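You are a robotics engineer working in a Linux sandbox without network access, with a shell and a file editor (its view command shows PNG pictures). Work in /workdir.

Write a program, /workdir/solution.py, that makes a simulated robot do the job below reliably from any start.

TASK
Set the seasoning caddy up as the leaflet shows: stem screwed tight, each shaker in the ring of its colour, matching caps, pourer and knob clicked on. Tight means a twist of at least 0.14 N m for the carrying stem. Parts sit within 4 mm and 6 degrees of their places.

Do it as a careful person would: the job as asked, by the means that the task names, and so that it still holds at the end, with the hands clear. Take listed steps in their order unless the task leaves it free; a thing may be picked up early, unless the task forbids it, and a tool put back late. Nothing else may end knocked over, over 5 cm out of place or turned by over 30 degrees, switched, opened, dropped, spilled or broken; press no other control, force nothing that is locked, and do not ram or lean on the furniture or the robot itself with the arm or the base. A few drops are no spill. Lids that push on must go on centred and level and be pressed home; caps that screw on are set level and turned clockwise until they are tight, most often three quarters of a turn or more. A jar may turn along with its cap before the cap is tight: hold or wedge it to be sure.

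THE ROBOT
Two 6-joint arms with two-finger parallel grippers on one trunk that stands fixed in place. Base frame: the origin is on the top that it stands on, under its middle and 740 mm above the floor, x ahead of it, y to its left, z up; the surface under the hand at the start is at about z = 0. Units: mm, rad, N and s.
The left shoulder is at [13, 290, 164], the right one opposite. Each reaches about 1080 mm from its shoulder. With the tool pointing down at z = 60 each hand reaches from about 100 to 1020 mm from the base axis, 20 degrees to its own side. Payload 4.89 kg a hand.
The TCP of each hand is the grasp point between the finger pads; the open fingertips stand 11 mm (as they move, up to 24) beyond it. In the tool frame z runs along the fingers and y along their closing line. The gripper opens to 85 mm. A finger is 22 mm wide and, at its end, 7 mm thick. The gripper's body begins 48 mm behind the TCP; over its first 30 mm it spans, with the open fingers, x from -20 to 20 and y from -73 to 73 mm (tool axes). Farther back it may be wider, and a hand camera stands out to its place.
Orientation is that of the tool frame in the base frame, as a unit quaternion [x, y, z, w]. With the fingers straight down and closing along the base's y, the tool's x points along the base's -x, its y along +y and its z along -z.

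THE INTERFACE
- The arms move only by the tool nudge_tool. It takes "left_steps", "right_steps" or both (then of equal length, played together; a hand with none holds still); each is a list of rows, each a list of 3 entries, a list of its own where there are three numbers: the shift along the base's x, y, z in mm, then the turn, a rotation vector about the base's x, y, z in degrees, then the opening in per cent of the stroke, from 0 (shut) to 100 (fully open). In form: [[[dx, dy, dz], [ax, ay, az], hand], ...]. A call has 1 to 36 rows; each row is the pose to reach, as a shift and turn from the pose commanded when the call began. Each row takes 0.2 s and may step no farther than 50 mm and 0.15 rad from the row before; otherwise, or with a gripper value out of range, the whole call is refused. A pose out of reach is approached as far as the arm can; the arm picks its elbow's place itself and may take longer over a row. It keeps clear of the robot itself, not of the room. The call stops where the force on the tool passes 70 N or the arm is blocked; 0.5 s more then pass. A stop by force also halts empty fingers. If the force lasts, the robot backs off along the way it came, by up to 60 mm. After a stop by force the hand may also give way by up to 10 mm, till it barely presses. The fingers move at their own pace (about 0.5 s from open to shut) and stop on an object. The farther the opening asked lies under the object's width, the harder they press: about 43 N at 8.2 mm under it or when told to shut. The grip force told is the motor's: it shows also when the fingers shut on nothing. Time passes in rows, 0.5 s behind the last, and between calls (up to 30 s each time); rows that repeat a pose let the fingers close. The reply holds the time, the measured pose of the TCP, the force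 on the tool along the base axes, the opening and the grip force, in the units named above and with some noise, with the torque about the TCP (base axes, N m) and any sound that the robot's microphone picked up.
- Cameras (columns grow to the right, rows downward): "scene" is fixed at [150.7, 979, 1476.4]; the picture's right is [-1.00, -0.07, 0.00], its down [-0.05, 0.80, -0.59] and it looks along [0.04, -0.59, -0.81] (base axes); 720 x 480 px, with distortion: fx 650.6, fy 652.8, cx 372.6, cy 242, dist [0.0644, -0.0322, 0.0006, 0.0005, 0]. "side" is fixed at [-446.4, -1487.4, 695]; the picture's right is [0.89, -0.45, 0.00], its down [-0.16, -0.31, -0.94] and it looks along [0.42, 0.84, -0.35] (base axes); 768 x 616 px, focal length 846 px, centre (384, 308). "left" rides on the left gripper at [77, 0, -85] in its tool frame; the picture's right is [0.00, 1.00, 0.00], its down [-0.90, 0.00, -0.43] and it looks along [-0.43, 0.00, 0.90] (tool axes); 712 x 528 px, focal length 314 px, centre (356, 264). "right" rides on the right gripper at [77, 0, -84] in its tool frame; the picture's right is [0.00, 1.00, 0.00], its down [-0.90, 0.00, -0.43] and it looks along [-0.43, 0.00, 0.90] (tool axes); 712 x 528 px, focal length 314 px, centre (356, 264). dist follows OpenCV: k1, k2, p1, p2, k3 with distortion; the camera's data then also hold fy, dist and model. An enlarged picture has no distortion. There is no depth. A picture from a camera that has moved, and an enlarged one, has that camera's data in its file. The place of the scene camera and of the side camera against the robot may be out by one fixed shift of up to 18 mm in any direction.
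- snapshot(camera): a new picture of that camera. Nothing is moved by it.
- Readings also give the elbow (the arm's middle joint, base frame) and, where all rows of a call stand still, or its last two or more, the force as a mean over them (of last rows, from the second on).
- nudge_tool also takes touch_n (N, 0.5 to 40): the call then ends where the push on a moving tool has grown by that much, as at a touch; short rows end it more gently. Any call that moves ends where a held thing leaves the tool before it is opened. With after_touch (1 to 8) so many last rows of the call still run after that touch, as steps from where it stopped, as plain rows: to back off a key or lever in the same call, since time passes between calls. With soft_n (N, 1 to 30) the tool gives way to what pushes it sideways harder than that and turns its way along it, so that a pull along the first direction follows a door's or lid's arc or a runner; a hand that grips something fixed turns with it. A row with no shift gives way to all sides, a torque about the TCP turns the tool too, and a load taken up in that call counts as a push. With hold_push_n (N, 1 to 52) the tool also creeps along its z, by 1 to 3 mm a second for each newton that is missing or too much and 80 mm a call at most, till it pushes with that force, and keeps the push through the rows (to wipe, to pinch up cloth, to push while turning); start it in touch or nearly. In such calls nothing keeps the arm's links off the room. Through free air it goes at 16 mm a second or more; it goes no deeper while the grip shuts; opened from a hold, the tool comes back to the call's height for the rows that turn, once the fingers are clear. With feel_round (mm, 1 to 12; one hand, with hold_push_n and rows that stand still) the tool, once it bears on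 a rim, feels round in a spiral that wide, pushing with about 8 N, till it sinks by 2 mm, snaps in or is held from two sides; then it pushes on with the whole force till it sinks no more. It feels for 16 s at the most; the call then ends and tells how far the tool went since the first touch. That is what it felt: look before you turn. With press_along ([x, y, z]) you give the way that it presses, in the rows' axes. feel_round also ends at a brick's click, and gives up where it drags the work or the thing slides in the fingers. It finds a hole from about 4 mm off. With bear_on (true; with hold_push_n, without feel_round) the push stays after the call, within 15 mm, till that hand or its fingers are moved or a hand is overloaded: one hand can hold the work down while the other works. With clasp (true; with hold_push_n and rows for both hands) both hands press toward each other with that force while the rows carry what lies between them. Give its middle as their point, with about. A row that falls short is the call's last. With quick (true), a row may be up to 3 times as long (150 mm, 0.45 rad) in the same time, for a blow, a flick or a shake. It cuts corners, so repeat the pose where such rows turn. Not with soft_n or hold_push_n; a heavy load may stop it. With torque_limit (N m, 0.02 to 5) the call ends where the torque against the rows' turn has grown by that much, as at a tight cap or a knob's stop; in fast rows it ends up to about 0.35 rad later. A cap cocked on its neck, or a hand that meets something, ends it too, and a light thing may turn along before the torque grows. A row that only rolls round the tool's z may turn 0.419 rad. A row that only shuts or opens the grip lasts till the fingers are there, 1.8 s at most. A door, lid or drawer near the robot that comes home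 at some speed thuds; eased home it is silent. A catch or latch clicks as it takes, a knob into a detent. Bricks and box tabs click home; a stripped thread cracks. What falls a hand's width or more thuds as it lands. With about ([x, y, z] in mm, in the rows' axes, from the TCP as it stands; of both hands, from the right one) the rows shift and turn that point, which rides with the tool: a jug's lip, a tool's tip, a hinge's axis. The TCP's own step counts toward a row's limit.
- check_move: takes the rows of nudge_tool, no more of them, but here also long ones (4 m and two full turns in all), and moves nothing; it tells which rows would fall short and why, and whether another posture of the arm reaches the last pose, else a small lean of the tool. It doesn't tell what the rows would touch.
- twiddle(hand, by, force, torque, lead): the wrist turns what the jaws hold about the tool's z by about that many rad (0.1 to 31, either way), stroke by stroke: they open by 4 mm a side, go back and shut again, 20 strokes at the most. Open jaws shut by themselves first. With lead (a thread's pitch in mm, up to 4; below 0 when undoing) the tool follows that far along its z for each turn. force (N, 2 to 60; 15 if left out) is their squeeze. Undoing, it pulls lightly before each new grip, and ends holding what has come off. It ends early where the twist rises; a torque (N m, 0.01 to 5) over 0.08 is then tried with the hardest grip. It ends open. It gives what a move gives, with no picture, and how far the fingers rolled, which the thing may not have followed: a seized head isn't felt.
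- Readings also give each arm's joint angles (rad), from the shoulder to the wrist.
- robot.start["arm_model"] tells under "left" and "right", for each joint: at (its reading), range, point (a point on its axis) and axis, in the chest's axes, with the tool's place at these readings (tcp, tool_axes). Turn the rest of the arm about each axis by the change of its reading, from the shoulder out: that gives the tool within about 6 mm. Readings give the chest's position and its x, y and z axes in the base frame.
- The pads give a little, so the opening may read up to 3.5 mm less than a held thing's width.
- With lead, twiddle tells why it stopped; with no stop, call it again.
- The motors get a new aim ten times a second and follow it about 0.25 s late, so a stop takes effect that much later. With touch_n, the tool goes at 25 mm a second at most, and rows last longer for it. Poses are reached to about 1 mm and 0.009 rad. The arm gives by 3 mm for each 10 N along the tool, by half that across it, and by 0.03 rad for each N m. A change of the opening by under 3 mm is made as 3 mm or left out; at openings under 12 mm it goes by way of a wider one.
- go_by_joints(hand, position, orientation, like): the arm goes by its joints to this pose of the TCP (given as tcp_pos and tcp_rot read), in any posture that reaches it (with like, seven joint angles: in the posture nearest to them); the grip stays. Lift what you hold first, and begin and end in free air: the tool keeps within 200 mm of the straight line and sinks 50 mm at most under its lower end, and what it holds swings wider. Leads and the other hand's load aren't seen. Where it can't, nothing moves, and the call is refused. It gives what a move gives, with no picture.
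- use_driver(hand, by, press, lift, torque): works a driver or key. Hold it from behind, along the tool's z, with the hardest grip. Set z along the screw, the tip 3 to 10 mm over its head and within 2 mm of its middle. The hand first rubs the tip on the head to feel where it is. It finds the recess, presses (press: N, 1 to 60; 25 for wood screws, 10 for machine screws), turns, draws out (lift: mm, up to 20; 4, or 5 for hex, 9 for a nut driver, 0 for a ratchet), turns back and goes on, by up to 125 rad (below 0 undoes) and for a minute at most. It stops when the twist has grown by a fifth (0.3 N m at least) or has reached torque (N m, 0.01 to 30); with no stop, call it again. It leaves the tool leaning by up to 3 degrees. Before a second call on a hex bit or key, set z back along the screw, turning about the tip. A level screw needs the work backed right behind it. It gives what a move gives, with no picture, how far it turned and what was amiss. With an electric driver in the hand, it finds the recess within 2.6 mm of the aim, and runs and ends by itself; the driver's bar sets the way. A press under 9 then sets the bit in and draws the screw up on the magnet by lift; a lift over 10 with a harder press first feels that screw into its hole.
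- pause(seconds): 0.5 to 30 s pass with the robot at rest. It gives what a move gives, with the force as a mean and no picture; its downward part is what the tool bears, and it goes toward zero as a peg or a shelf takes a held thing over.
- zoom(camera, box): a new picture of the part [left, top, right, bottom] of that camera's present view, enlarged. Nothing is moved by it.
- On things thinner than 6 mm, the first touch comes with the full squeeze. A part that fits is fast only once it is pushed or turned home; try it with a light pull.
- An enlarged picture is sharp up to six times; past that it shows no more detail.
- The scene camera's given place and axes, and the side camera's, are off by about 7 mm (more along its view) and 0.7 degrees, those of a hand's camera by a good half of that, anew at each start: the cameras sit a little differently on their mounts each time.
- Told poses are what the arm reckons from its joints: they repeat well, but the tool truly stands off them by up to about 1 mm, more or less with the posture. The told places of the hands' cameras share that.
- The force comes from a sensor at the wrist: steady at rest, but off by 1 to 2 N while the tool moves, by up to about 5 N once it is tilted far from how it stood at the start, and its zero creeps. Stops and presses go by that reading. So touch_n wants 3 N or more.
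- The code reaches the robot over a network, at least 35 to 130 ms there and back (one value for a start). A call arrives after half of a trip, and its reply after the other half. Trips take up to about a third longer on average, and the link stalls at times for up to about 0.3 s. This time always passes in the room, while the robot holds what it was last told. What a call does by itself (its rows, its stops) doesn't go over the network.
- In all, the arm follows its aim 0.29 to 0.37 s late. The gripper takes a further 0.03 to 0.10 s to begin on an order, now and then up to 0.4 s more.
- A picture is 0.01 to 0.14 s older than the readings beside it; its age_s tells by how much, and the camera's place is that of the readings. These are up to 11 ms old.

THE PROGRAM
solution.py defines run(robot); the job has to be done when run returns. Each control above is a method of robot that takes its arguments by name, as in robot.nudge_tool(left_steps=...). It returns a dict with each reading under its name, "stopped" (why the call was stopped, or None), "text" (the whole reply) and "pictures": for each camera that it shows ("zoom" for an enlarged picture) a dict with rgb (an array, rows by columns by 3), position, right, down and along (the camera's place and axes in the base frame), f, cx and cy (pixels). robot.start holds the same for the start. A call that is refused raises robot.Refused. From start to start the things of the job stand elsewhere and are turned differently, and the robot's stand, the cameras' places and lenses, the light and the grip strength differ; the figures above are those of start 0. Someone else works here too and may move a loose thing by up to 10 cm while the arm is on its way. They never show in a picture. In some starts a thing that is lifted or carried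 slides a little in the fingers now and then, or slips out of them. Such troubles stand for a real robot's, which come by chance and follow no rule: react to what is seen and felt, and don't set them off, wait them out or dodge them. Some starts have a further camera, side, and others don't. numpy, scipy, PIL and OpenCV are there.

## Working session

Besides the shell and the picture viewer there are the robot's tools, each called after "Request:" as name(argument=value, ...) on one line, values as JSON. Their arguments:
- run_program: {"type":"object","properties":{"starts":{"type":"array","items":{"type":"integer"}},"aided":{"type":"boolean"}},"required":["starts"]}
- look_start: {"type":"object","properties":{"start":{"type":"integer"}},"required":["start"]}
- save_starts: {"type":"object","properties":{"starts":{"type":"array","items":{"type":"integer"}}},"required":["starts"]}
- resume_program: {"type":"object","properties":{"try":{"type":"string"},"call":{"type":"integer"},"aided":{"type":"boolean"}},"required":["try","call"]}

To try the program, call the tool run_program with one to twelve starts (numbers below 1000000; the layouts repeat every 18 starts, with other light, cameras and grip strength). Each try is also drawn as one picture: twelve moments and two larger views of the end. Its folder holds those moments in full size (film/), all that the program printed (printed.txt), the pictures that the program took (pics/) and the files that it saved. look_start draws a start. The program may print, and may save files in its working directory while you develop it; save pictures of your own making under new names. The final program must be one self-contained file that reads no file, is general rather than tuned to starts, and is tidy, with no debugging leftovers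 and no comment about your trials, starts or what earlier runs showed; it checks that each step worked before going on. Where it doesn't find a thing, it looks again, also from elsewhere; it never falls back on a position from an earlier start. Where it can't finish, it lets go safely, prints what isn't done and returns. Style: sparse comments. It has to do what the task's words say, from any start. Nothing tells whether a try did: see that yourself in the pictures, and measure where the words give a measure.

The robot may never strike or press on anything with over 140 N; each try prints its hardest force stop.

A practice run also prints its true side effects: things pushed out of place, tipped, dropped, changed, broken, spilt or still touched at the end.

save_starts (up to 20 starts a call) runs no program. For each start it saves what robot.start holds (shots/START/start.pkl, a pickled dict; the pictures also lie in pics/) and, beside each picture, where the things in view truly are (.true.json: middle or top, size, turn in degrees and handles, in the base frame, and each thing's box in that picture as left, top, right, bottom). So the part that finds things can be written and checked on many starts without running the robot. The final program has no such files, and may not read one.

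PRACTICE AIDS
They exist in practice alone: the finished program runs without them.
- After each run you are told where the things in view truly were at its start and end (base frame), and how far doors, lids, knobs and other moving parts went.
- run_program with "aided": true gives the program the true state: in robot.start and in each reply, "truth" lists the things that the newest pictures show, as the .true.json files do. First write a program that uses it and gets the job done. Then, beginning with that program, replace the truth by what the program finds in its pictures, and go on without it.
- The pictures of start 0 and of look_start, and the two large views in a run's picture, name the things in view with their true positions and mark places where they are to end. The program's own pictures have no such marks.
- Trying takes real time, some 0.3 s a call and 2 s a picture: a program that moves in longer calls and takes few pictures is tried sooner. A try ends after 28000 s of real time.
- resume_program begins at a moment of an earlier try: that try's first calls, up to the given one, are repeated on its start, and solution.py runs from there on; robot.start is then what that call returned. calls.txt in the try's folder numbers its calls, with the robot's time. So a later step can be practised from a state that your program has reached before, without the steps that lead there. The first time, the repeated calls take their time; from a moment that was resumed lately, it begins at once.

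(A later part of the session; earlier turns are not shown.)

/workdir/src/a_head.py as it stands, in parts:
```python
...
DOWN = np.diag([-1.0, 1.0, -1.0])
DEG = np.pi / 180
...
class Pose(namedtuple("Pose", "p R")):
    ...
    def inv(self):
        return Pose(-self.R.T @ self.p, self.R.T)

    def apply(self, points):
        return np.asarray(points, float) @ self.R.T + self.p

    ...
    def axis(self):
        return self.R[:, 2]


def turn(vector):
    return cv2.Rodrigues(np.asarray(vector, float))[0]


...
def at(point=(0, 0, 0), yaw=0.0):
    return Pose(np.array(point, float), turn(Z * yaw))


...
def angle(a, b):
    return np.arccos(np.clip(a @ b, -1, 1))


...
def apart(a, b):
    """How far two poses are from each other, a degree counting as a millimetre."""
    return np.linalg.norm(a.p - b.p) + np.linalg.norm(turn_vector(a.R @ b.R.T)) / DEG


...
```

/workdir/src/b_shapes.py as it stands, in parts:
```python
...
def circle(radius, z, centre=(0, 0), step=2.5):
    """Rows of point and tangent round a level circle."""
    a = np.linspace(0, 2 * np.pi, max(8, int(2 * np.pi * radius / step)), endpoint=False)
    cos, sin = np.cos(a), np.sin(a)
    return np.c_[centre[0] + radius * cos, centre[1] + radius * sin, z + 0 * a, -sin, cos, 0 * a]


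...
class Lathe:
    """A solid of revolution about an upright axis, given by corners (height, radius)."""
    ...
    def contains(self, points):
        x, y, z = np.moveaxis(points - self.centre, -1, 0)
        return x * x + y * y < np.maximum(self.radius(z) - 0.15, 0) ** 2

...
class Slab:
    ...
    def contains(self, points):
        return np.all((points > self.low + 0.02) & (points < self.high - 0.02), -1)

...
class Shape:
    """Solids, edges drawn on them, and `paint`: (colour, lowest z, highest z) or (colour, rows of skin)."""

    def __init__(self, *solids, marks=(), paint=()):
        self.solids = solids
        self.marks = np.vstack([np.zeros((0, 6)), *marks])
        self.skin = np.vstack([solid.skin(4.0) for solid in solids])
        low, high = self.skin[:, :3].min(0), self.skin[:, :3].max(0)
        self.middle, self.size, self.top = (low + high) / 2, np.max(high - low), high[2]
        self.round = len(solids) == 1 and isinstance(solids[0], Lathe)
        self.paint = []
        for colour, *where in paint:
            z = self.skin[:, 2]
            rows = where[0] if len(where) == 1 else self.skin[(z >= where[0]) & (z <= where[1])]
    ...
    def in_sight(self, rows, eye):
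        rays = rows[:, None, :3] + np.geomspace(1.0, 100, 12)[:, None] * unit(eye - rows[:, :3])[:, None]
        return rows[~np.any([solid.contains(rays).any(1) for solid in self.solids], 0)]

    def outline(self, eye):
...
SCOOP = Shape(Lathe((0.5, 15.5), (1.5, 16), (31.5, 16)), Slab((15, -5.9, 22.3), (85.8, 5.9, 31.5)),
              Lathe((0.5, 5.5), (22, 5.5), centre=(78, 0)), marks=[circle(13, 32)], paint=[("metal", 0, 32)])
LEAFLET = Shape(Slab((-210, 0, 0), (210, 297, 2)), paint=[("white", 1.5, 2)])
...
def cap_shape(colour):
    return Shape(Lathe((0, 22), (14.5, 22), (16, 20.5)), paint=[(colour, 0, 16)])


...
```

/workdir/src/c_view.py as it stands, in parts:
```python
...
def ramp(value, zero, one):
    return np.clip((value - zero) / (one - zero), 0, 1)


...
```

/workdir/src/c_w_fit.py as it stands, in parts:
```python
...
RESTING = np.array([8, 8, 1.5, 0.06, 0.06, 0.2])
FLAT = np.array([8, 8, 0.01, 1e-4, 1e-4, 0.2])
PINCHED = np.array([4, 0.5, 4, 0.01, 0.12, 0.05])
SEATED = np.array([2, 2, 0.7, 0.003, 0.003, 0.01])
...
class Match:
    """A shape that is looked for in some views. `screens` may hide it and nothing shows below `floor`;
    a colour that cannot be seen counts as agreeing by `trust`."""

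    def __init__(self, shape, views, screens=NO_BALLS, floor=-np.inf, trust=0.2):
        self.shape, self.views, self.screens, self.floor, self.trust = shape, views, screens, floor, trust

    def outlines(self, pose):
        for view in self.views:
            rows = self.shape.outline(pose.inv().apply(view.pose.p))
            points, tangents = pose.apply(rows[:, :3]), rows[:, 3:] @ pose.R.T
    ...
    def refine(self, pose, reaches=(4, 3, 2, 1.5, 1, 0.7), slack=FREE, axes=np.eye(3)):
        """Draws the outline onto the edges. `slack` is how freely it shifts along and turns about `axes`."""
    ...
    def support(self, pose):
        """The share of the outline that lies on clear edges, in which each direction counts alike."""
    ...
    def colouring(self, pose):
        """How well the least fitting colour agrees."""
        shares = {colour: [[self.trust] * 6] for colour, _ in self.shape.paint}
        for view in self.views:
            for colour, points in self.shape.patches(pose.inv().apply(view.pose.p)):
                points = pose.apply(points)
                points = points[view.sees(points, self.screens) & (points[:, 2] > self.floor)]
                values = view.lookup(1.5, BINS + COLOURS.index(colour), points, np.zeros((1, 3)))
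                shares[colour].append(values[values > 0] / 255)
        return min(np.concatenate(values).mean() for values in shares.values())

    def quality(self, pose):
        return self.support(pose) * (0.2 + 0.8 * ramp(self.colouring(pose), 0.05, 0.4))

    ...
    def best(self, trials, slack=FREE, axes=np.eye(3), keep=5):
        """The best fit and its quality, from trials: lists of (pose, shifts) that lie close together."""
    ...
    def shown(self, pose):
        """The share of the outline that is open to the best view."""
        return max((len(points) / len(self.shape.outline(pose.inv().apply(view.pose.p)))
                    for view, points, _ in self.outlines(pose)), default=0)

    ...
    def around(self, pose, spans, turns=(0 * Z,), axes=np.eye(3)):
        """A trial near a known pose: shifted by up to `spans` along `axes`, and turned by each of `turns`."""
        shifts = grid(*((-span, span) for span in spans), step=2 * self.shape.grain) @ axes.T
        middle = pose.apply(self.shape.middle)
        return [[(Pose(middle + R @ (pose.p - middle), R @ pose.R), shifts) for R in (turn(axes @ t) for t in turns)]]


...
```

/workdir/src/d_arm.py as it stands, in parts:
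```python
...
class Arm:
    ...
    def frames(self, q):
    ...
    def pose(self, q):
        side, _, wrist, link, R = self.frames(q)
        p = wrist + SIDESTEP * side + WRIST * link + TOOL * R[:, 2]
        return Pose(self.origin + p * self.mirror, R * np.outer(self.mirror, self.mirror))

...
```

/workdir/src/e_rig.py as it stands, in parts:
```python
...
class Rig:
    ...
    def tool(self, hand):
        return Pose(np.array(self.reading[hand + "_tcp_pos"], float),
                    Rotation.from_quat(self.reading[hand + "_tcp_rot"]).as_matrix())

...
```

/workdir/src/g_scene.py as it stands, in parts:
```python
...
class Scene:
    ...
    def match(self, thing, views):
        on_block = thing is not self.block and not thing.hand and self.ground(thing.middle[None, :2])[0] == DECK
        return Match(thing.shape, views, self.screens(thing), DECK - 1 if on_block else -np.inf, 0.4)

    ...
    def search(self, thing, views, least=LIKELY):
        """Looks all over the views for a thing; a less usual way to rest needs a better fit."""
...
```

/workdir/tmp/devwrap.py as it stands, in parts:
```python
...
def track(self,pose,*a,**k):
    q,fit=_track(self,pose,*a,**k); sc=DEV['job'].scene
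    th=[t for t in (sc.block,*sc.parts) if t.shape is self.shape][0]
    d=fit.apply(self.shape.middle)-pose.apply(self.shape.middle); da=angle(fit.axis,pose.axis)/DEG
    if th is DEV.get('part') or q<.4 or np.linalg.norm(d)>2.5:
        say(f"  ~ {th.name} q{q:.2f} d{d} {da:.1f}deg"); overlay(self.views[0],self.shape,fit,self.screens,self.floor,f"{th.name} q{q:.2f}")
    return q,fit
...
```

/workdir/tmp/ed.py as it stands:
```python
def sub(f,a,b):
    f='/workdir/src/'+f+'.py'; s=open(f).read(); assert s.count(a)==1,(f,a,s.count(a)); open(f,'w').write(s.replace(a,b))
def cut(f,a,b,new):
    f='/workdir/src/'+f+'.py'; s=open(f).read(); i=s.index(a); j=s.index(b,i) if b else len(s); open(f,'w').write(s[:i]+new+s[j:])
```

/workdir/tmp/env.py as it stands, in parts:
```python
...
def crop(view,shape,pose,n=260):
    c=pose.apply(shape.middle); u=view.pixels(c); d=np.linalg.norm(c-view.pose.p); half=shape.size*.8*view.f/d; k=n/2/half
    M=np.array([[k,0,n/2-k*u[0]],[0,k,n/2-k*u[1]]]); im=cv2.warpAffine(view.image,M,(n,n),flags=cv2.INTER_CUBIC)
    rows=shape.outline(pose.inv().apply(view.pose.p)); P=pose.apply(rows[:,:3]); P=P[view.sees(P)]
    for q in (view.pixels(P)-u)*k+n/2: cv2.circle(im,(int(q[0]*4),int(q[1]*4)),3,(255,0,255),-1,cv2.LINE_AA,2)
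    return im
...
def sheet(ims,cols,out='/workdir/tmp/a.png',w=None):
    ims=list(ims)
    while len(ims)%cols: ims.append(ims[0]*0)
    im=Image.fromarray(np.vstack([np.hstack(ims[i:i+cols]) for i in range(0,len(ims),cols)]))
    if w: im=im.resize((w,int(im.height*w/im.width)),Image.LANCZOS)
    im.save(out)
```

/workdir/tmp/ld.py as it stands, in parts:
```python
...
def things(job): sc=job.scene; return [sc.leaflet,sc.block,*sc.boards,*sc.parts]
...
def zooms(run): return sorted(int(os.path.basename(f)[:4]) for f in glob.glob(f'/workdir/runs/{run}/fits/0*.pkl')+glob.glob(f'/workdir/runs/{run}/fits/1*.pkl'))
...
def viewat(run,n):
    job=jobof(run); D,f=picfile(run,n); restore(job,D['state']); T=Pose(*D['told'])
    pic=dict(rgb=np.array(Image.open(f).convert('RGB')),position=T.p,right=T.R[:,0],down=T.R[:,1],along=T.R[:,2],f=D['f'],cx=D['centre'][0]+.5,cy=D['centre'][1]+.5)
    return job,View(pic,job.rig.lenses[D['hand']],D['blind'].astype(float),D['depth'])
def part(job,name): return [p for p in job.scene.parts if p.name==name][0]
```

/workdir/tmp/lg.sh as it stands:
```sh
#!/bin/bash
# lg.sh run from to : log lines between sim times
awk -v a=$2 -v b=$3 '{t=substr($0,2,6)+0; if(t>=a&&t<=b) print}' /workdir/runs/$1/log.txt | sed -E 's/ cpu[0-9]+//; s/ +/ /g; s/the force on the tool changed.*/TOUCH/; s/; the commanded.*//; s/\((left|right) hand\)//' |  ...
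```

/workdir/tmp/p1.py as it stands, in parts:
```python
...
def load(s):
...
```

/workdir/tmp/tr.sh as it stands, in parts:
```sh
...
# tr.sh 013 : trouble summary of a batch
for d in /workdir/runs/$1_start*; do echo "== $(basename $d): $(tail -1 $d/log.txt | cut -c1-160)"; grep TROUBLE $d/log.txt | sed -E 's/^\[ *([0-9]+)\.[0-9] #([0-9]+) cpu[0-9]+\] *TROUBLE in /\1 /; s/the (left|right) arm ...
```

View /workdir/tmp/a.png

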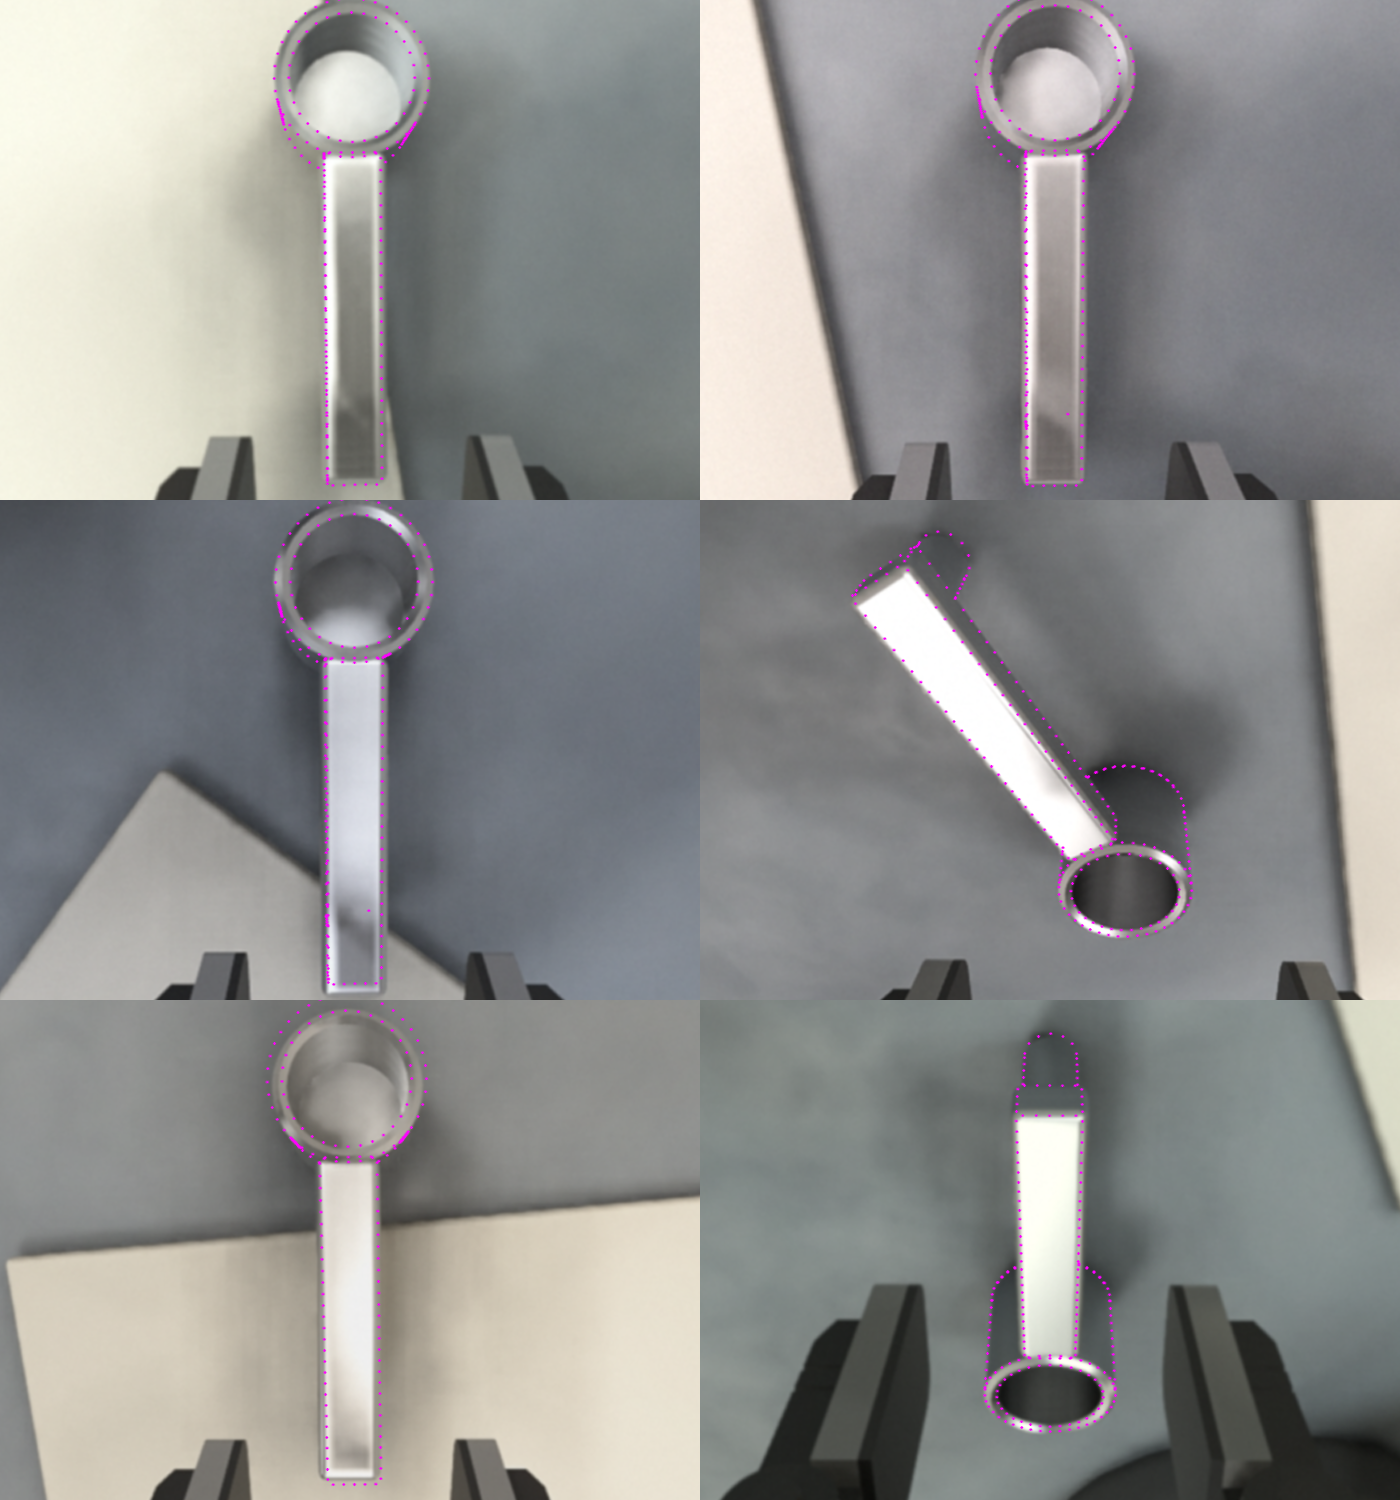

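```bash
cd /workdir; grep -n "red cap" runs/013_start39/log.txt | sed -E 's/ cpu[0-9]+//; s/ +/ /g' | cut -c1-150 | sed -n 1,45p
```

```text
15:[ 75.7 #44] search red cap q0.67 [ 245. -254.4 14.7] ax[-26 0 97]
143:[ 462.0 #207] pick red cap
144:[ 462.0 #207] access red cap right w44 op68 tilt4 lean15
145:[ 467.6 #210] ~ red cap q0.74 d[-0.9 0.1 0.4] 0.2deg
146:[ 469.7 #212] ~ red cap q0.74 d[-0.1 -0. -0.3] 0.7deg
147:[ 469.7 #212] ~ red cap q0.81 d[ 0.1 0. -0.2] 0.4deg
149:[ 480.1 #218] place red cap
154:[ 491.7 #222] seek red cap
155:[ 497.5 #228] search red cap q0.65 [279.6 -97.9 9.6] ax[ -1 -1 100]
156:[ 497.5 #228] pick red cap
157:[ 497.5 #228] access red cap right w44 op68 tilt1 lean0
158:[ 504.9 #231] ~ red cap q0.57 d[-0.4 0.1 0. ] 2.0deg
159:[ 506.8 #233] ~ red cap q0.58 d[-0. -0.6 0.8] 0.5deg
160:[ 506.8 #233] ~ red cap q0.63 d[ 0. 0.3 -0.3] 0.6deg
162:[ 516.8 #239] place red cap
163:[ 521.8 #241] ~ red cap q0.64 d[-0.7 0.5 -0.7] 0.7deg
164:[ 521.8 #241] ~ red cap q0.64 d[-0. 0. -0.] 0.1deg
165:[ 521.8 #241] aim red cap goal [367.5 188.4 99.9] seat [ 0. -0.3 0. ] in_hand [-0.9 0.4 25.9] ax[ 1 0 -100] baseq0.49 shown0.79
166:[ 523.9 #243] ~ red cap q0.62 d[ 0.1 -0.2 0.3] 0.1deg
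167:[ 523.9 #243] aim red cap goal [367.5 188.5 99.8] seat [ 0.2 -0.4 0.2] in_hand [-0.7 0.4 25.5] ax[ 1 0 -100] baseq0.24 shown0.57
171:[ 547.4 #249] TROUBLE in insert red cap : the red cap did not go in
173:[ 549.1 #250] place red cap
174:[ 551.0 #252] ~ red cap q0.59 d[-0.2 -0.2 -0.1] 1.0deg
175:[ 551.0 #252] ~ red cap q0.59 d[-0. -0. 0.] 0.0deg
176:[ 551.0 #252] aim red cap goal [367.8 188.3 99.5] seat [ 0.3 -0.2 -0.1] in_hand [-0.3 0.7 25.6] ax[ -1 -1 -100] baseq0.50 shown0.78
177:[ 553.0 #254] ~ red cap q0.60 d[-0.1 -0.3 0.4] 0.4deg
178:[ 553.0 #254] aim red cap goal [367.8 188.4 99.1] seat [ 0.3 -0.3 -0.1] in_hand [ 0. 0.8 25.2] ax[ -1 -1 -100] baseq0.16 shown0.55
182:[ 576.6 #260] TROUBLE in insert red cap : the red cap did not go in
184:[ 578.3 #261] place red cap
185:[ 581.0 #263] ~ red cap q0.57 d[0. 1. 0.5] 0.7deg
186:[ 581.0 #263] ~ red cap q0.58 d[0.1 0.1 0. ] 0.2deg
187:[ 581.0 #263] aim red cap goal [368.6 188.1 98.6] seat [ 0.9 0.1 -0.1] in_hand [-0.4 -0.3 24.7] ax[ -3 -1 -100] baseq0.52 shown0.81
188:[ 583.0 #265] ~ red cap q0.57 d[ 0.1 -0.4 -0.3] 0.1deg
189:[ 583.0 #265] aim red cap goal [368.2 188.4 98.8] seat [ 0.7 -0. -0.1] in_hand [-0.1 0. 24.9] ax[ -3 -1 -100] baseq0.35 shown0.56
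193:[ 606.7 #271] TROUBLE in insert red cap : the red cap did not go in
195:[ 608.4 #272] hand_over red cap
196:[ 608.4 #273] ~ red cap q0.57 d[0.1 0.1 0.6] 0.7deg
197:[ 608.4 #273] set_down red cap
199:[ 620.3 #277] pick red cap
200:[ 620.3 #277] access red cap left w44 op68 tilt0 lean0
201:[ 627.8 #281] ~ red cap q0.59 d[ 0.3 -0.5 -0.2] 1.8deg
202:[ 629.7 #283] ~ red cap q0.62 d[-0.2 0.1 0. ] 0.5deg
203:[ 629.7 #283] ~ red cap q0.67 d[ 0.1 -0. 0. ] 0.1deg
205:[ 639.1 #289] place red cap
206:[ 641.8 #291] ~ red cap q0.57 d[ 1.2 -0.2 -0.9] 0.7deg
```

```bash
cd /workdir; cat > tmp/v6.py <<'E'
exec(open('/workdir/tmp/ld.py').read())
ims=[]; run='013_start39'
for n in (212,228,231,233,243,283):
    job,v=viewat(run,n); sc=job.scene; p=part(job,'red cap'); P=p.pose
    if n==228: P=at((279.6,-97.9,0))
    if not v.frames(P.p[None]).all(): job,v=viewat(run,227)
    ims.append(crop(v,p.shape,P,440))
sheet(ims,3)
E
python3 tmp/v6.py; sed -n 149,155p runs/013_start39/log.txt | cut -c1-220; grep -n "^21[89]\|^22[0-3]" runs/013_start39/calls.txt | cut -c1-200
```

```text
[ 480.1 #218 cpu54] place red cap
[ 485.5 #220 cpu55]    . r {} pos[380.8, -62.5, 220.9] F[-0.3, -0.3, 0.4] w36.4 row 11 (right hand): the held thing left the tool; the commanded pose is now the measured one thud
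[ 485.5 #220 cpu55]  TROUBLE in travel right : it slipped out of the fingers
[ 485.5 #220 cpu55] recover 
[ 490.0 #221 cpu55]    . r {'seconds': 4} pos[380.7, -62.6, 220.9] F[-0.3, -0.1, 0.6] w36.4 
[ 491.7 #222 cpu55] seek red cap
[ 497.5 #228 cpu57]  search red cap q0.65 [279.6 -97.9   9.6] ax[ -1  -1 100]
218:218 480.1 s nudge_tool
219:219 482.7 s nudge_tool
220:220 485.5 s nudge_tool
221:221 490.0 s pause
222:222 491.7 s nudge_tool
223:223 494.1 s nudge_tool
```

View /workdir/tmp/a.png

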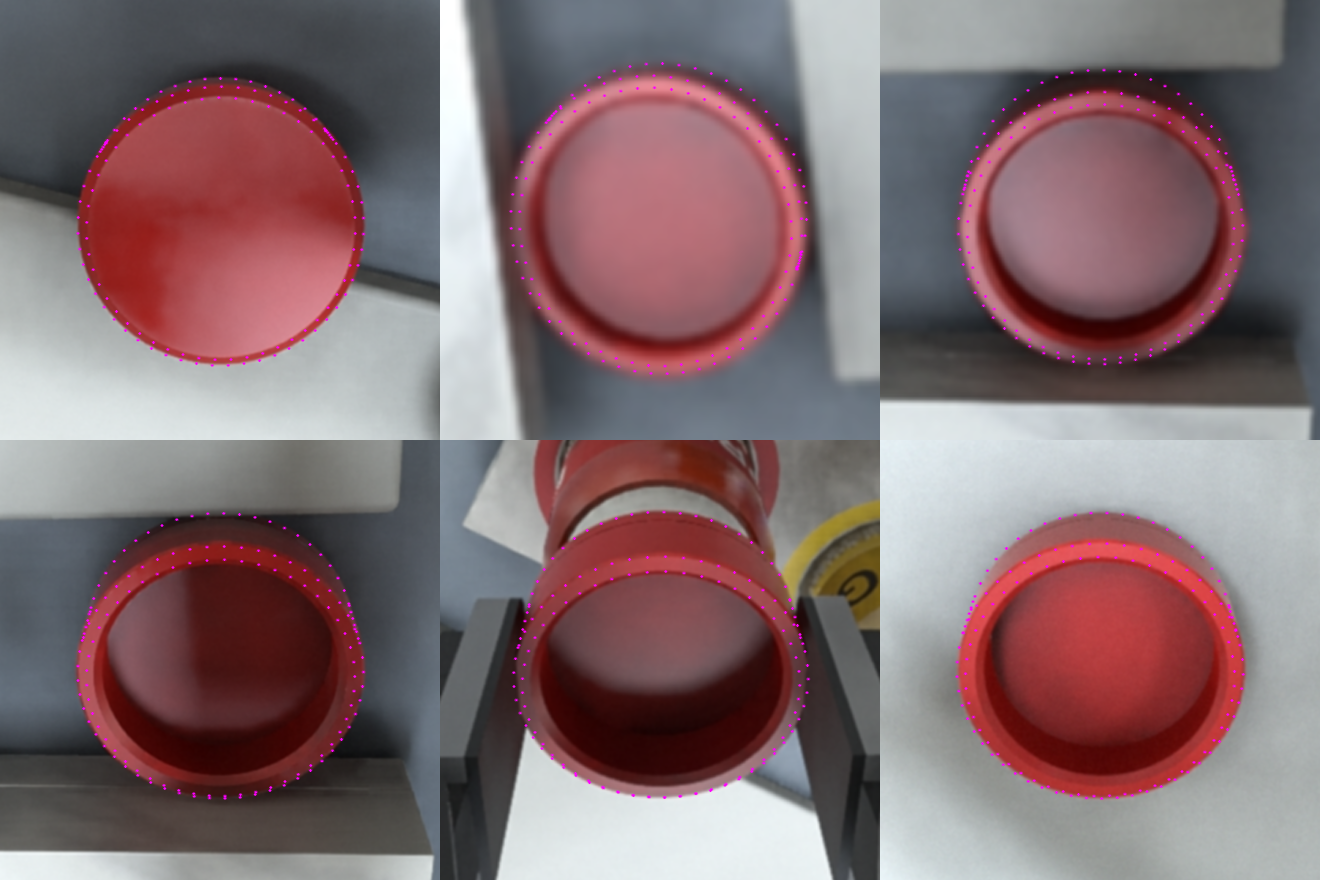

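```bash
cd /workdir; python3 - <<'E'
exec(open('/workdir/tmp/ed.py').read())
sub('b_shapes','''    """Solids, edges drawn on them, and `paint`: (colour, lowest z, highest z) or (colour, rows of skin)."""

    def __init__(self, *solids, marks=(), paint=()):
        self.solids = solids
''','''    """Solids less a hollow, edges drawn on them, and `paint`: (colour, lowest z, highest z) or (colour, rows of skin)."""

    def __init__(self, *solids, hollow=None, marks=(), paint=()):
        self.solids, self.hollow = solids, hollow
''')
sub('b_shapes','''        return rows[~np.any([solid.contains(rays).any(1) for solid in self.solids], 0)]
''','''        inside = np.any([solid.contains(rays) for solid in self.solids], 0)
        if self.hollow:
            inside &= ~self.hollow.contains(rays)
        return rows[~inside.any(1)]
''')
sub('b_shapes','''centre=(78, 0)), marks=[circle(13, 32)], paint=[("metal", 0, 32)])''','''centre=(78, 0)), hollow=Lathe((2.5, 13.4), (33, 13.4)),
              marks=[circle(13, 32), circle(13, 3)], paint=[("metal", 0, 32)])''')
sub('b_shapes','''    return Shape(Lathe((0, 22), (14.5, 22), (16, 20.5)), paint=[(colour, 0, 16)])''','''    return Shape(Lathe((0, 22), (14.5, 22), (16, 20.5)), hollow=Lathe((-1, 20), (1.5, 18.7), (12.5, 18.7)),
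                 marks=[circle(18.3, 1.5), circle(18.3, 12)], paint=[(colour, 0, 16)])''')
sub('c_w_fit','''    a colour that cannot be seen counts as agreeing by `trust`."""''','''    a colour that cannot be seen counts as agreeing by `trust`, and with full trust colours do not count."""''')
sub('c_w_fit','''        return self.support(pose) * (0.2 + 0.8 * ramp(self.colouring(pose), 0.05, 0.4))''','''        return self.support(pose) * (1 if self.trust == 1 else 0.2 + 0.8 * ramp(self.colouring(pose), 0.05, 0.4))''')
E
cat > tmp/v7.py <<'E'
exec(open('/workdir/tmp/ld.py').read())
out=[]
for run in sys.argv[1:]:
    L=open(f'/workdir/runs/{run}/log.txt').read().split('\n')
    for i,l in enumerate(L):
        mm=re.search(r'access (.*?) (left|right) w',l)
        if not mm: continue
        ns=[int(re.search(r'#(\d+)',k)[1]) for k in L[i+1:i+8] if '~ '+mm[1] in k]
        ns=sorted(set(ns))[:2]
        if len(ns)<2 or ns[1]-ns[0]>3: continue
        _,far=viewat(run,ns[0]); job,v=viewat(run,ns[1]); sc=job.scene; p=part(job,mm[1])
        if p.seated or p.hand: continue
        m=sc.match(p,[v,far]); m.trust=1; P=m.refine(p.pose,slack=RESTING)
        if p.shape.round:
            F=P@Pose(p.shape.top*Z,DOWN); q,F=m.best(m.around(F,(6,6,0)),RESTING,keep=1)
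            out.append((run,ns[1],p.name,P.axis[2],m.support(P),q))
        else:
            F=m.refine(P); print(run,'scoop %.2f'%m.support(F),F.p[2].round(1),F.axis)
pickle.dump(out,open(f'/workdir/tmp/flip_{sys.argv[1]}.pkl','wb'))
E
(python3 tmp/v7.py 013_start{36,37,38,39,40,41} & python3 tmp/v7.py 013_start{43,46,47,48,50,51}; wait); python3 - <<'E'
import pickle,glob,numpy as np,collections
np.set_printoptions(precision=2,suppress=True)
O=sum([pickle.load(open(f,'rb')) for f in glob.glob('/workdir/tmp/flip_013*.pkl')],[])
S=collections.defaultdict(list)
for o in O: S[o[2] if 'cap' in o[2] else o[2].split()[-1],'up' if o[3]>.5 else 'side'].append(o)
for k,v in sorted(S.items()): print(k,len(v),'sup',np.percentile([o[4] for o in v],[0,50]),'ratio',np.percentile([o[5]/o[4] for o in v],[0,50,90,100]))
for o in O:
    if o[5]>.85*o[4]: print(o[:3],np.array(o[3:]))
E
```

```text
013_start43 scoop 0.70 -1.9 [ 0.01 -0.01  1.  ]
013_start43 scoop 0.63 7.8 [-0.01  0.01  1.  ]
013_start43 scoop 0.63 7.8 [-0.01  0.01  1.  ]
013_start46 scoop 0.59 -0.3 [-0.05 -0.02  1.  ]
013_start48 scoop 0.60 -0.5 [-0.    0.01  1.  ]
013_start50 scoop 0.58 -3.2 [-0.02  0.07  1.  ]
013_start50 scoop 0.57 6.8 [0.02 0.03 1.  ]
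013_start37 scoop 0.68 -0.3 [-0.03 -0.02  1.  ]
013_start38 scoop 0.65 6.0 [ 0.02 -0.01  1.  ]
013_start38 scoop 0.65 7.4 [ 0.01 -0.    1.  ]
013_start40 scoop 0.62 0.1 [-0.01 -0.    1.  ]
('black cap', 'up') 9 sup [0.63 0.69] ratio [0.52 0.67 0.7  0.7 ]
('blue cap', 'up') 9 sup [0.67 0.75] ratio [0.52 0.67 0.75 0.75]
('cruet', 'side') 5 sup [0.51 0.54] ratio [0.35 0.4  0.42 0.42]
('cruet', 'up') 5 sup [0.59 0.59] ratio [0.39 0.43 0.53 0.59]
('knob', 'up') 13 sup [0.37 0.73] ratio [0.5  0.61 0.67 0.71]
('pourer', 'side') 10 sup [0.44 0.52] ratio [0.33 0.46 0.53 0.53]
('red cap', 'up') 13 sup [0.59 0.67] ratio [0.47 0.77 1.1  1.18]
('shaker', 'side') 20 sup [0.42 0.48] ratio [0.5  0.63 0.69 0.75]
('shaker', 'up') 53 sup [0.35 0.63] ratio [0.61 0.7  0.79 1.28]
('stem', 'up') 12 sup [0.54 0.58] ratio [0.4  0.47 0.52 0.55]
('yellow cap', 'up') 11 sup [0.64 0.7 ] ratio [0.65 0.73 0.79 0.8 ]
('013_start36', 140, 'black shaker') [0.99 0.36 0.31]
('013_start36', 151, 'black shaker') [0.99 0.49 0.45]
('013_start36', 286, 'blue shaker') [1.   0.36 0.46]
('013_start36', 288, 'blue shaker') [0.99 0.35 0.39]
('013_start39', 233, 'red cap') [1.   0.62 0.73]
('013_start39', 283, 'red cap') [1.   0.65 0.76]
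('013_start46', 258, 'blue shaker') [1.   0.54 0.49]
```

```bash
cd /workdir; tmp/lg.sh 013_start36 335 395 175; cat > tmp/v8.py <<'E'
exec(open('/workdir/tmp/ld.py').read())
ims=[]
for run,n,name in [('013_start36',138,'black shaker'),('013_start36',140,'black shaker'),('013_start36',151,'black shaker'),('013_start36',286,'blue shaker'),('013_start36',288,'blue shaker'),('013_start46',258,'blue shaker')]:
    n=min(zooms(run),key=lambda k:abs(k-n)); job,v=viewat(run,n); p=part(job,name); print(n,p.middle); ims.append(crop(v,p.shape,p.pose,440))
sheet(ims,3)
E
python3 tmp/v8.py
```

```text
[ 338.9 #126] ~ black shaker q0.27 d[ 4.1 -0.2 1.3] 6.0deg
[ 338.9 #126] ~ black shaker q0.27 d[ 0.7 -0.1 0.6] 1.1deg
[ 338.9 #126] aim black shaker goal [314.8 -28.9 54. ] seat [-0.1 -0. -0.5] in_hand [-3.8 -0.1 42.7] ax[ 21 0 -98]
[ 341.0 #128] ~ black shaker q0.40 d[ 1.5 -0.3 2.3] 1.7deg
[ 341.0 #128] ~ black shaker q0.40 d[ 0.4 -0.2 1.5] 0.5deg
[ 341.0 #128] aim black shaker goal [312.8 -28.5 50.1] seat [-0. -0.1 -0.4] in_hand [-2.4 0.6 39.2] ax[ 25 -1 -97]
[ 341.0 #128] hand_over black shaker
[ 341.0 #129] ~ black shaker q0.40 d[-0.1 -0. -0.1] 0.1deg
[ 341.0 #129] set_down black shaker
[ 348.8 #131] . l {'touch_n': 4} pos[403.6, 145.0, 74.2] F[0.9, -1.0, 1.8] w43.6 row 8 : TOUCH
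[ 352.3 #133] pick black shaker
[ 352.3 #133] access black shaker left w44 op68 tilt0 lean0
[ 356.4 #136] ~ black shaker q0.41 d[11.1 4.7 -1.4] 5.3deg
[ 356.4 #136] access black shaker left w44 op68 tilt5 lean0
[ 359.4 #138] ~ black shaker q0.40 d[ 5.8 2.2 -1.8] 0.9deg
[ 361.7 #140] ~ black shaker q0.32 d[ 4.7 1.5 -0.4] 4.1deg
[ 361.7 #140] ~ black shaker q0.36 d[-1. -0.6 -3.3] 0.6deg
[ 368.4 #144] . l {'touch_n': 6} pos[429.0, 153.6, 92.2] F[-0.2, -0.5, 0.1] w68.8 
[ 371.1 #146] TROUBLE in pick black shaker : the fingers did not get the part
[ 371.1 #146] recover 
[ 372.9 #147] pick black shaker
[ 372.9 #147] access black shaker left w44 op68 tilt9 lean15
[ 375.6 #149] ~ black shaker q0.50 d[-6.2 -4.3 -0.6] 0.2deg
[ 377.7 #151] ~ black shaker q0.43 d[-0. 1.5 -2.3] 0.9deg
[ 377.7 #151] ~ black shaker q0.50 d[-0.6 -0.4 -3.1] 0.6deg
[ 384.5 #155] . l {'touch_n': 6} pos[419.8, 147.6, 88.8] F[0.1, -1.4, 0.3] w68.8 
[ 389.1 #157] TROUBLE in pick black shaker : the fingers did not get the part
[ 389.1 #157] recover 
[ 390.9 #158] pick black shaker
[ 390.9 #158] access black shaker right w44 op68 tilt6 lean0
138 [422.05 150.91  71.26]
140 [427.88 153.15  69.42]
151 [420.69 148.23  65.54]
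286 [287.3  -88.36  49.93]
288 [288.44 -84.9   49.65]
258 [308.62 173.26  43.28]
```

View /workdir/tmp/a.png

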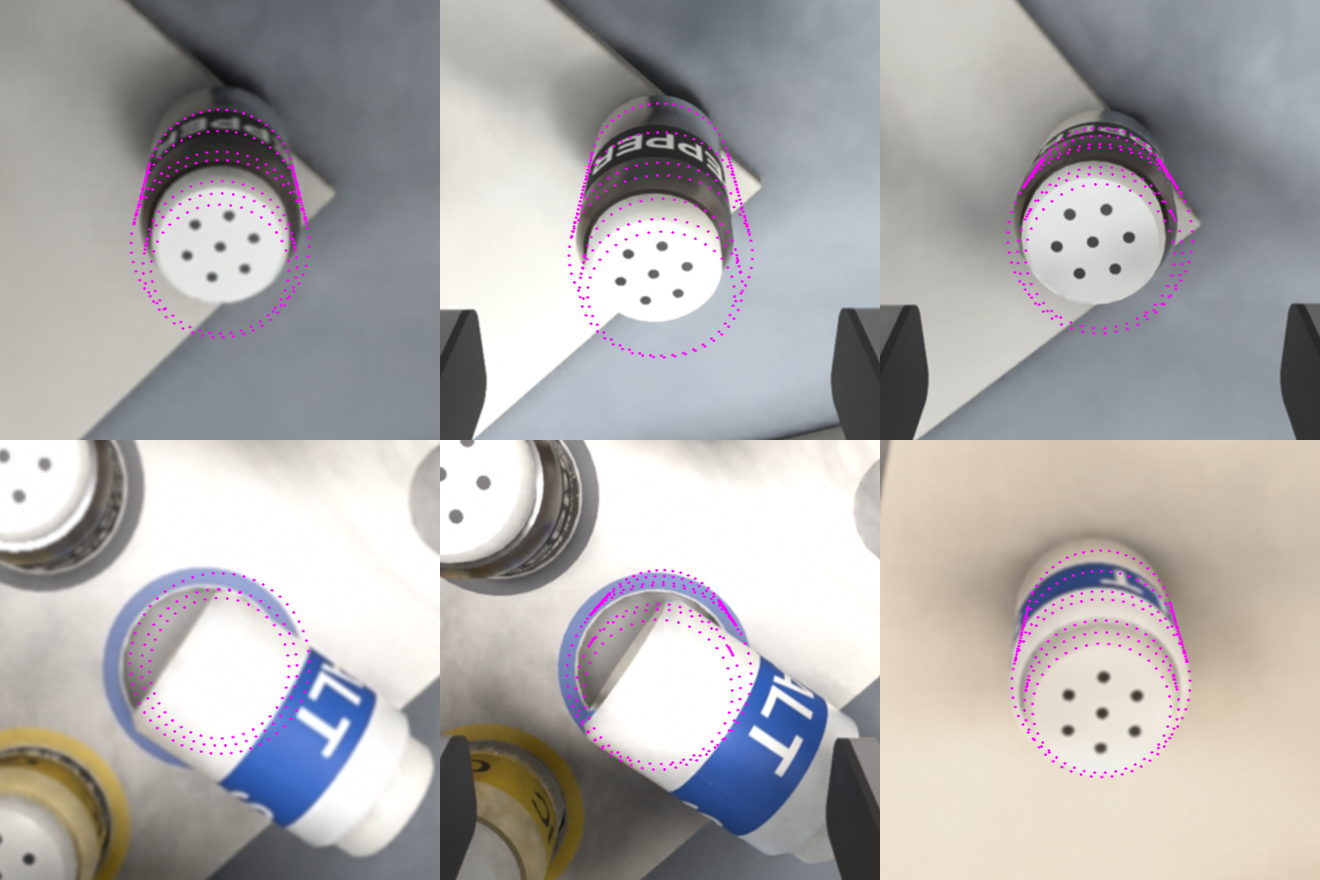

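```bash
cd /workdir; cat > tmp/v9.py <<'E'
exec(open('/workdir/tmp/ld.py').read())
rng=np.random.default_rng(0); T=[];W=[];B=[];BW=[]
for run in sys.argv[1:]:
    L=open(f'/workdir/runs/{run}/log.txt').read().split('\n'); prev=None
    for l in L:
        mm=re.search(r'#(\d+) .* aim (.*?) goal',l)
        if not mm: continue
        n=int(mm[1]); job,v=viewat(run,n); sc=job.scene; p=part(job,mm[2])
        if p.base is not sc.block:
            m=sc.match(p.base,[v]); m.trust=1; P=m.refine(p.base.pose,(2,1.5,1,.7),SEATED*[.3,.3,.1,1,1,1]); B.append((p.base.name,m.support(P),m.shown(P)))
        if v.depth>0 and (prev is None or n-prev!=2) and rng.random()<.6:
            m=sc.match(sc.block,[v]); m.trust=1; turns=np.outer((-2,0,2),Z*DEG)
            T.append((m.track(sc.block.pose,(12,12,0),turns,FLAT)[0],m.shown(sc.block.pose)))
            a=rng.choice([0,np.pi/2,np.pi,-np.pi/2,rng.uniform(0,6.3)]); d=rng.uniform(22,100); P=sc.block.pose@at((d*np.cos(a),d*np.sin(a),0))
            q,F=m.track(P,(12,12,0),turns,FLAT)
            if apart(F,sc.block.pose)>3: W.append((q,a,d))
        prev=n
print('true',np.percentile([t[0] for t in T],[0,2,10,50]),sorted(T)[:3]); print('wrong',np.percentile([t[0] for t in W],[50,90,100]),np.array(sorted(W)[-4:]))
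for k in ('stem','shaker','cruet'): print(k,np.array(sorted((b[1],b[2]) for b in B if k in b[0] and b[2]>.4)[:6]).T)
E
(python3 tmp/v9.py 013_start{36,37,38,39,40,41} > tmp/o1 & python3 tmp/v9.py 013_start{43,46,47,48,50,51} > tmp/o2; wait); cat tmp/o1 tmp/o2; grep -h "sighting.*cap.*False" runs/013_*/log.txt -B1 | cut -c1-120; grep -l "sighting.*cap.*False" runs/013_*/log.txt
```

```text
true [0.65 0.66 0.68 0.77] [(np.float64(0.653787435677535), 0.3139784946236559), (np.float64(0.6560214192666659), 0.2731182795698925), (np.float64(0.6575431788948841), 0.30387931034482757)]
wrong [0.23 0.37 0.44] [[ 0.38  0.   85.44]
 [ 0.41  0.   85.64]
 [ 0.42  0.   64.23]
 [ 0.44  3.14 70.87]]
stem [[0.41 0.41 0.43 0.43 0.44 0.44]
 [1.   1.   1.   0.76 1.   1.  ]]
shaker [[0.37 0.39 0.43 0.44 0.44 0.46]
 [0.78 0.62 0.8  0.64 0.77 0.57]]
cruet [[0.42 0.43 0.46 0.48 0.49 0.51]
 [0.84 0.8  0.8  0.8  0.85 0.85]]
true [0.6  0.61 0.69 0.76] [(np.float64(0.5969367316840555), 0.296137339055794), (np.float64(0.6074609853562224), 0.2752688172043011), (np.float64(0.6516650902082229), 0.43320610687022904)]
wrong [0.22 0.34 0.48] [[ 0.35  3.14 62.98]
 [ 0.44  0.   86.95]
 [ 0.46  3.14 77.47]
 [ 0.48  3.14 69.92]]
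stem [[0.28 0.29 0.33 0.35 0.42 0.44]
 [0.71 0.48 0.43 0.72 1.   0.78]]
shaker [[0.35 0.37 0.39 0.4  0.43 0.43]
 [0.78 0.64 0.79 0.81 0.42 0.61]]
cruet [[0.41 0.41 0.42 0.43 0.44 0.46]
 [0.85 0.8  0.86 0.8  0.86 0.8 ]]
[ 726.9 #350 cpu115]    ~ blue cap q0.67 d[1.  0.2 4.1] 0.5deg
[ 726.9 #350 cpu115]  sighting blue cap q0.67 False views1
[ 735.2 #355 cpu115]    ~ blue cap q0.73 d[0.9 0.4 3.9] 0.4deg
[ 735.2 #355 cpu115]  sighting blue cap q0.73 False views3
--
[ 880.2 #450 cpu124]    ~ yellow cap q0.63 d[-0.6 -0.3  3.6] 0.5deg
[ 880.2 #450 cpu124]  sighting yellow cap q0.63 False views1
--
[ 636.5 #281 cpu70]    ~ yellow cap q0.64 d[-0.8 -0.8  3.7] 0.8deg
[ 636.5 #281 cpu70]  sighting yellow cap q0.64 False views1
--
[ 574.7 #253 cpu59]    ~ black cap q0.66 d[-0.4 -0.5  3.5] 0.4deg
[ 574.7 #253 cpu59]  sighting black cap q0.66 False views1
--
[ 643.0 #306 cpu77]    ~ black cap q0.63 d[-1.1  0.8  3.2] 0.4deg
[ 643.0 #306 cpu77]  sighting black cap q0.63 False views1
runs/013_start38/log.txt
runs/013_start46/log.txt
runs/013_start48/log.txt
runs/013_start50/log.txt
runs/013_start51/log.txt
```

```bash
cd /workdir; python3 - <<'E'
exec(open('/workdir/tmp/ed.py').read())
sub('c_w_fit','''        """How well the least fitting colour agrees."""''','''        """How well the least fitting colour agrees; of many, one may be spoilt by glare."""''')
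sub('c_w_fit','''        return min(np.concatenate(values).mean() for values in shares.values())''','''        return sorted(np.concatenate(values).mean() for values in shares.values())[len(shares) // 3]''')
E
sed -e 's/m=sc.match(sc.block,\[v\]); m.trust=1;/m=sc.match(sc.block,[v]);/' -e 's/rng.random()<.6/True/' tmp/v9.py > tmp/v9b.py; (python3 tmp/v9b.py 013_start{36,37,38,39,40,41} > tmp/o1 & python3 tmp/v9b.py 013_start{43,46,47,48,50,51} > tmp/o2; wait); cat tmp/o1 tmp/o2 | grep -A4 "^true"
```

```text
true [0.58 0.66 0.7  0.76] [(np.float64(0.5837776839396606), 0.2731182795698925), (np.float64(0.653787435677535), 0.3139784946236559), (np.float64(0.6575431788948841), 0.30387931034482757)]
wrong [0.06 0.12 0.28] [[ 0.15  1.57 42.76]
 [ 0.17  0.   28.13]
 [ 0.25  3.14 26.06]
 [ 0.28  3.14 60.13]]
--
true [0.52 0.6  0.68 0.76] [(np.float64(0.5199976371247923), 0.776824034334764), (np.float64(0.5932262292113428), 0.4064516129032258), (np.float64(0.5969367316840555), 0.296137339055794)]
wrong [0.07 0.15 0.27] [[ 0.21  3.14 60.13]
 [ 0.22  3.14 91.38]
 [ 0.24 -1.57 62.83]
 [ 0.27  3.14 25.2 ]]
```

```bash
cd /workdir; cat > tmp/v10.py <<'E'
exec(open('/workdir/tmp/ld.py').read())
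out=[]; rng=np.random.default_rng(1)
def refit(m,pose,tool,stop):
    for span, lean in ((9, 24), (18, 60)):
        quality, fit = m.track(pose, (span, 0, span), np.outer(range(-lean, lean + 1, 6), Y * DEG), PINCHED, tool.R)
        if quality > stop: break
        pose=fit if KEEP else pose
    return quality,fit
KEEP=False
for run in sys.argv[1:]:
    first_in={}
    for n in zooms(run):
        D=pickle.load(open(f'/workdir/runs/{run}/fits/{n:04d}.pkl','rb'))
        held=[(i,t) for i,t in enumerate(D['state']['things']) if t.get('hand')]
        if not held: first_in={}; continue
        i,t=held[0]
        if t['hand']!=D['hand']: continue
        job,v=viewat(run,n); p=things(job)[i]; sc=job.scene; tool=job.rig.tool(p.hand)
        nominal=first_in.setdefault((i,p.hand),p.in_hand)
        m=sc.match(p,[v]); m.trust=1; P0=tool@nominal
        if m.shown(P0)<.2: continue
        q0,T=refit(m,P0,tool,0)
        def d(A): return np.linalg.norm(A.apply(p.shape.middle)-T.apply(p.shape.middle)), angle(A.axis,T.axis)/DEG
        q1,A=m.track(P0,(18,0,18),np.outer(range(-60,61,6),Y*DEG),PINCHED,tool.R)
        e=rng.uniform(-1,1,3)*[8,10,20]; G=tool@at((0,0,12))@Pose(np.array([e[0],0,e[1]]),turn(Y*e[2]*DEG))@at((0,0,-12))@tool.inv()@T
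        q2,B=refit(m,G,tool,.33); q3,C=refit(m,G,tool,.5)
        out.append((run,n,p.name,q0,q1,*d(A),q2,*d(B),q3,*d(C),angle(nominal.axis,-Z)/DEG))
pickle.dump(out,open(f'/workdir/tmp/wide_{sys.argv[1]}.pkl','wb'))
E
time (python3 tmp/v10.py 013_start{36,37,38,39,40,41} & python3 tmp/v10.py 013_start{43,46,47,48,50,51}; wait); cat > tmp/v10s.py <<'E'
import pickle,glob,numpy as np,collections
np.set_printoptions(precision=2,suppress=True)
O=sum([pickle.load(open(f,'rb')) for f in glob.glob('/workdir/tmp/wide_013*.pkl')],[])
S=collections.defaultdict(list)
for o in O: S[o[2].split()[-1],'up' if o[-1]<45 else 'side'].append(o[3:])
for k,v in sorted(S.items()):
    v=np.array(v); bad=lambda i:(v[:,i+1]>2.5)|(v[:,i+2]>4)
    print(k,len(v),'wide false',bad(1).sum(),'perturbed bad .33:',bad(4).sum(),' .5:',bad(7).sum(),v[bad(7)][:4,[0,7,8,9]].tolist() and v[bad(7)][:4,[0,7,8,9]].round(2).tolist())
E
python3 tmp/v10s.py
```

```text
('cap', 'up') 86 wide false 2 perturbed bad .33: 29  .5: 29 [[0.58, 0.41, 0.79, 50.09], [0.44, 0.43, 3.04, 9.41], [0.55, 0.43, 2.28, 25.89], [0.57, 0.43, 2.08, 21.23]]
('cruet', 'side') 8 wide false 0 perturbed bad .33: 2  .5: 3 [[0.53, 0.41, 5.98, 10.4], [0.4, 0.38, 14.75, 35.45], [0.43, 0.28, 4.04, 2.86]]
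('cruet', 'up') 18 wide false 0 perturbed bad .33: 3  .5: 4 [[0.5, 0.41, 6.46, 5.62], [0.5, 0.36, 3.2, 6.18], [0.51, 0.36, 10.6, 13.81], [0.58, 0.42, 2.32, 10.0]]
('knob', 'up') 25 wide false 0 perturbed bad .33: 0  .5: 0 []
('pourer', 'side') 14 wide false 0 perturbed bad .33: 2  .5: 2 [[0.48, 0.45, 6.75, 5.28], [0.47, 0.5, 5.38, 4.46]]
('pourer', 'up') 14 wide false 0 perturbed bad .33: 8  .5: 9 [[0.4, 0.31, 7.88, 4.06], [0.49, 0.49, 3.54, 2.65], [0.52, 0.5, 5.06, 3.64], [0.53, 0.53, 2.78, 1.28]]
('scoop', 'up') 18 wide false 1 perturbed bad .33: 1  .5: 0 []
('shaker', 'side') 24 wide false 0 perturbed bad .33: 3  .5: 2 [[0.41, 0.4, 2.97, 7.03], [0.62, 0.52, 2.98, 6.15]]
('shaker', 'up') 125 wide false 0 perturbed bad .33: 20  .5: 19 [[0.58, 0.47, 4.76, 12.79], [0.58, 0.4, 20.02, 8.46], [0.59, 0.54, 1.75, 4.44], [0.6, 0.36, 5.69, 6.19]]
('stem', 'up') 27 wide false 0 perturbed bad .33: 5  .5: 5 [[0.51, 0.49, 3.6, 4.04], [0.5, 0.39, 10.26, 0.23], [0.5, 0.47, 3.15, 0.69], [0.52, 0.5, 3.05, 0.54]]
real	2m0.699s
user	2m56.106s
sys	0m2.910s
```

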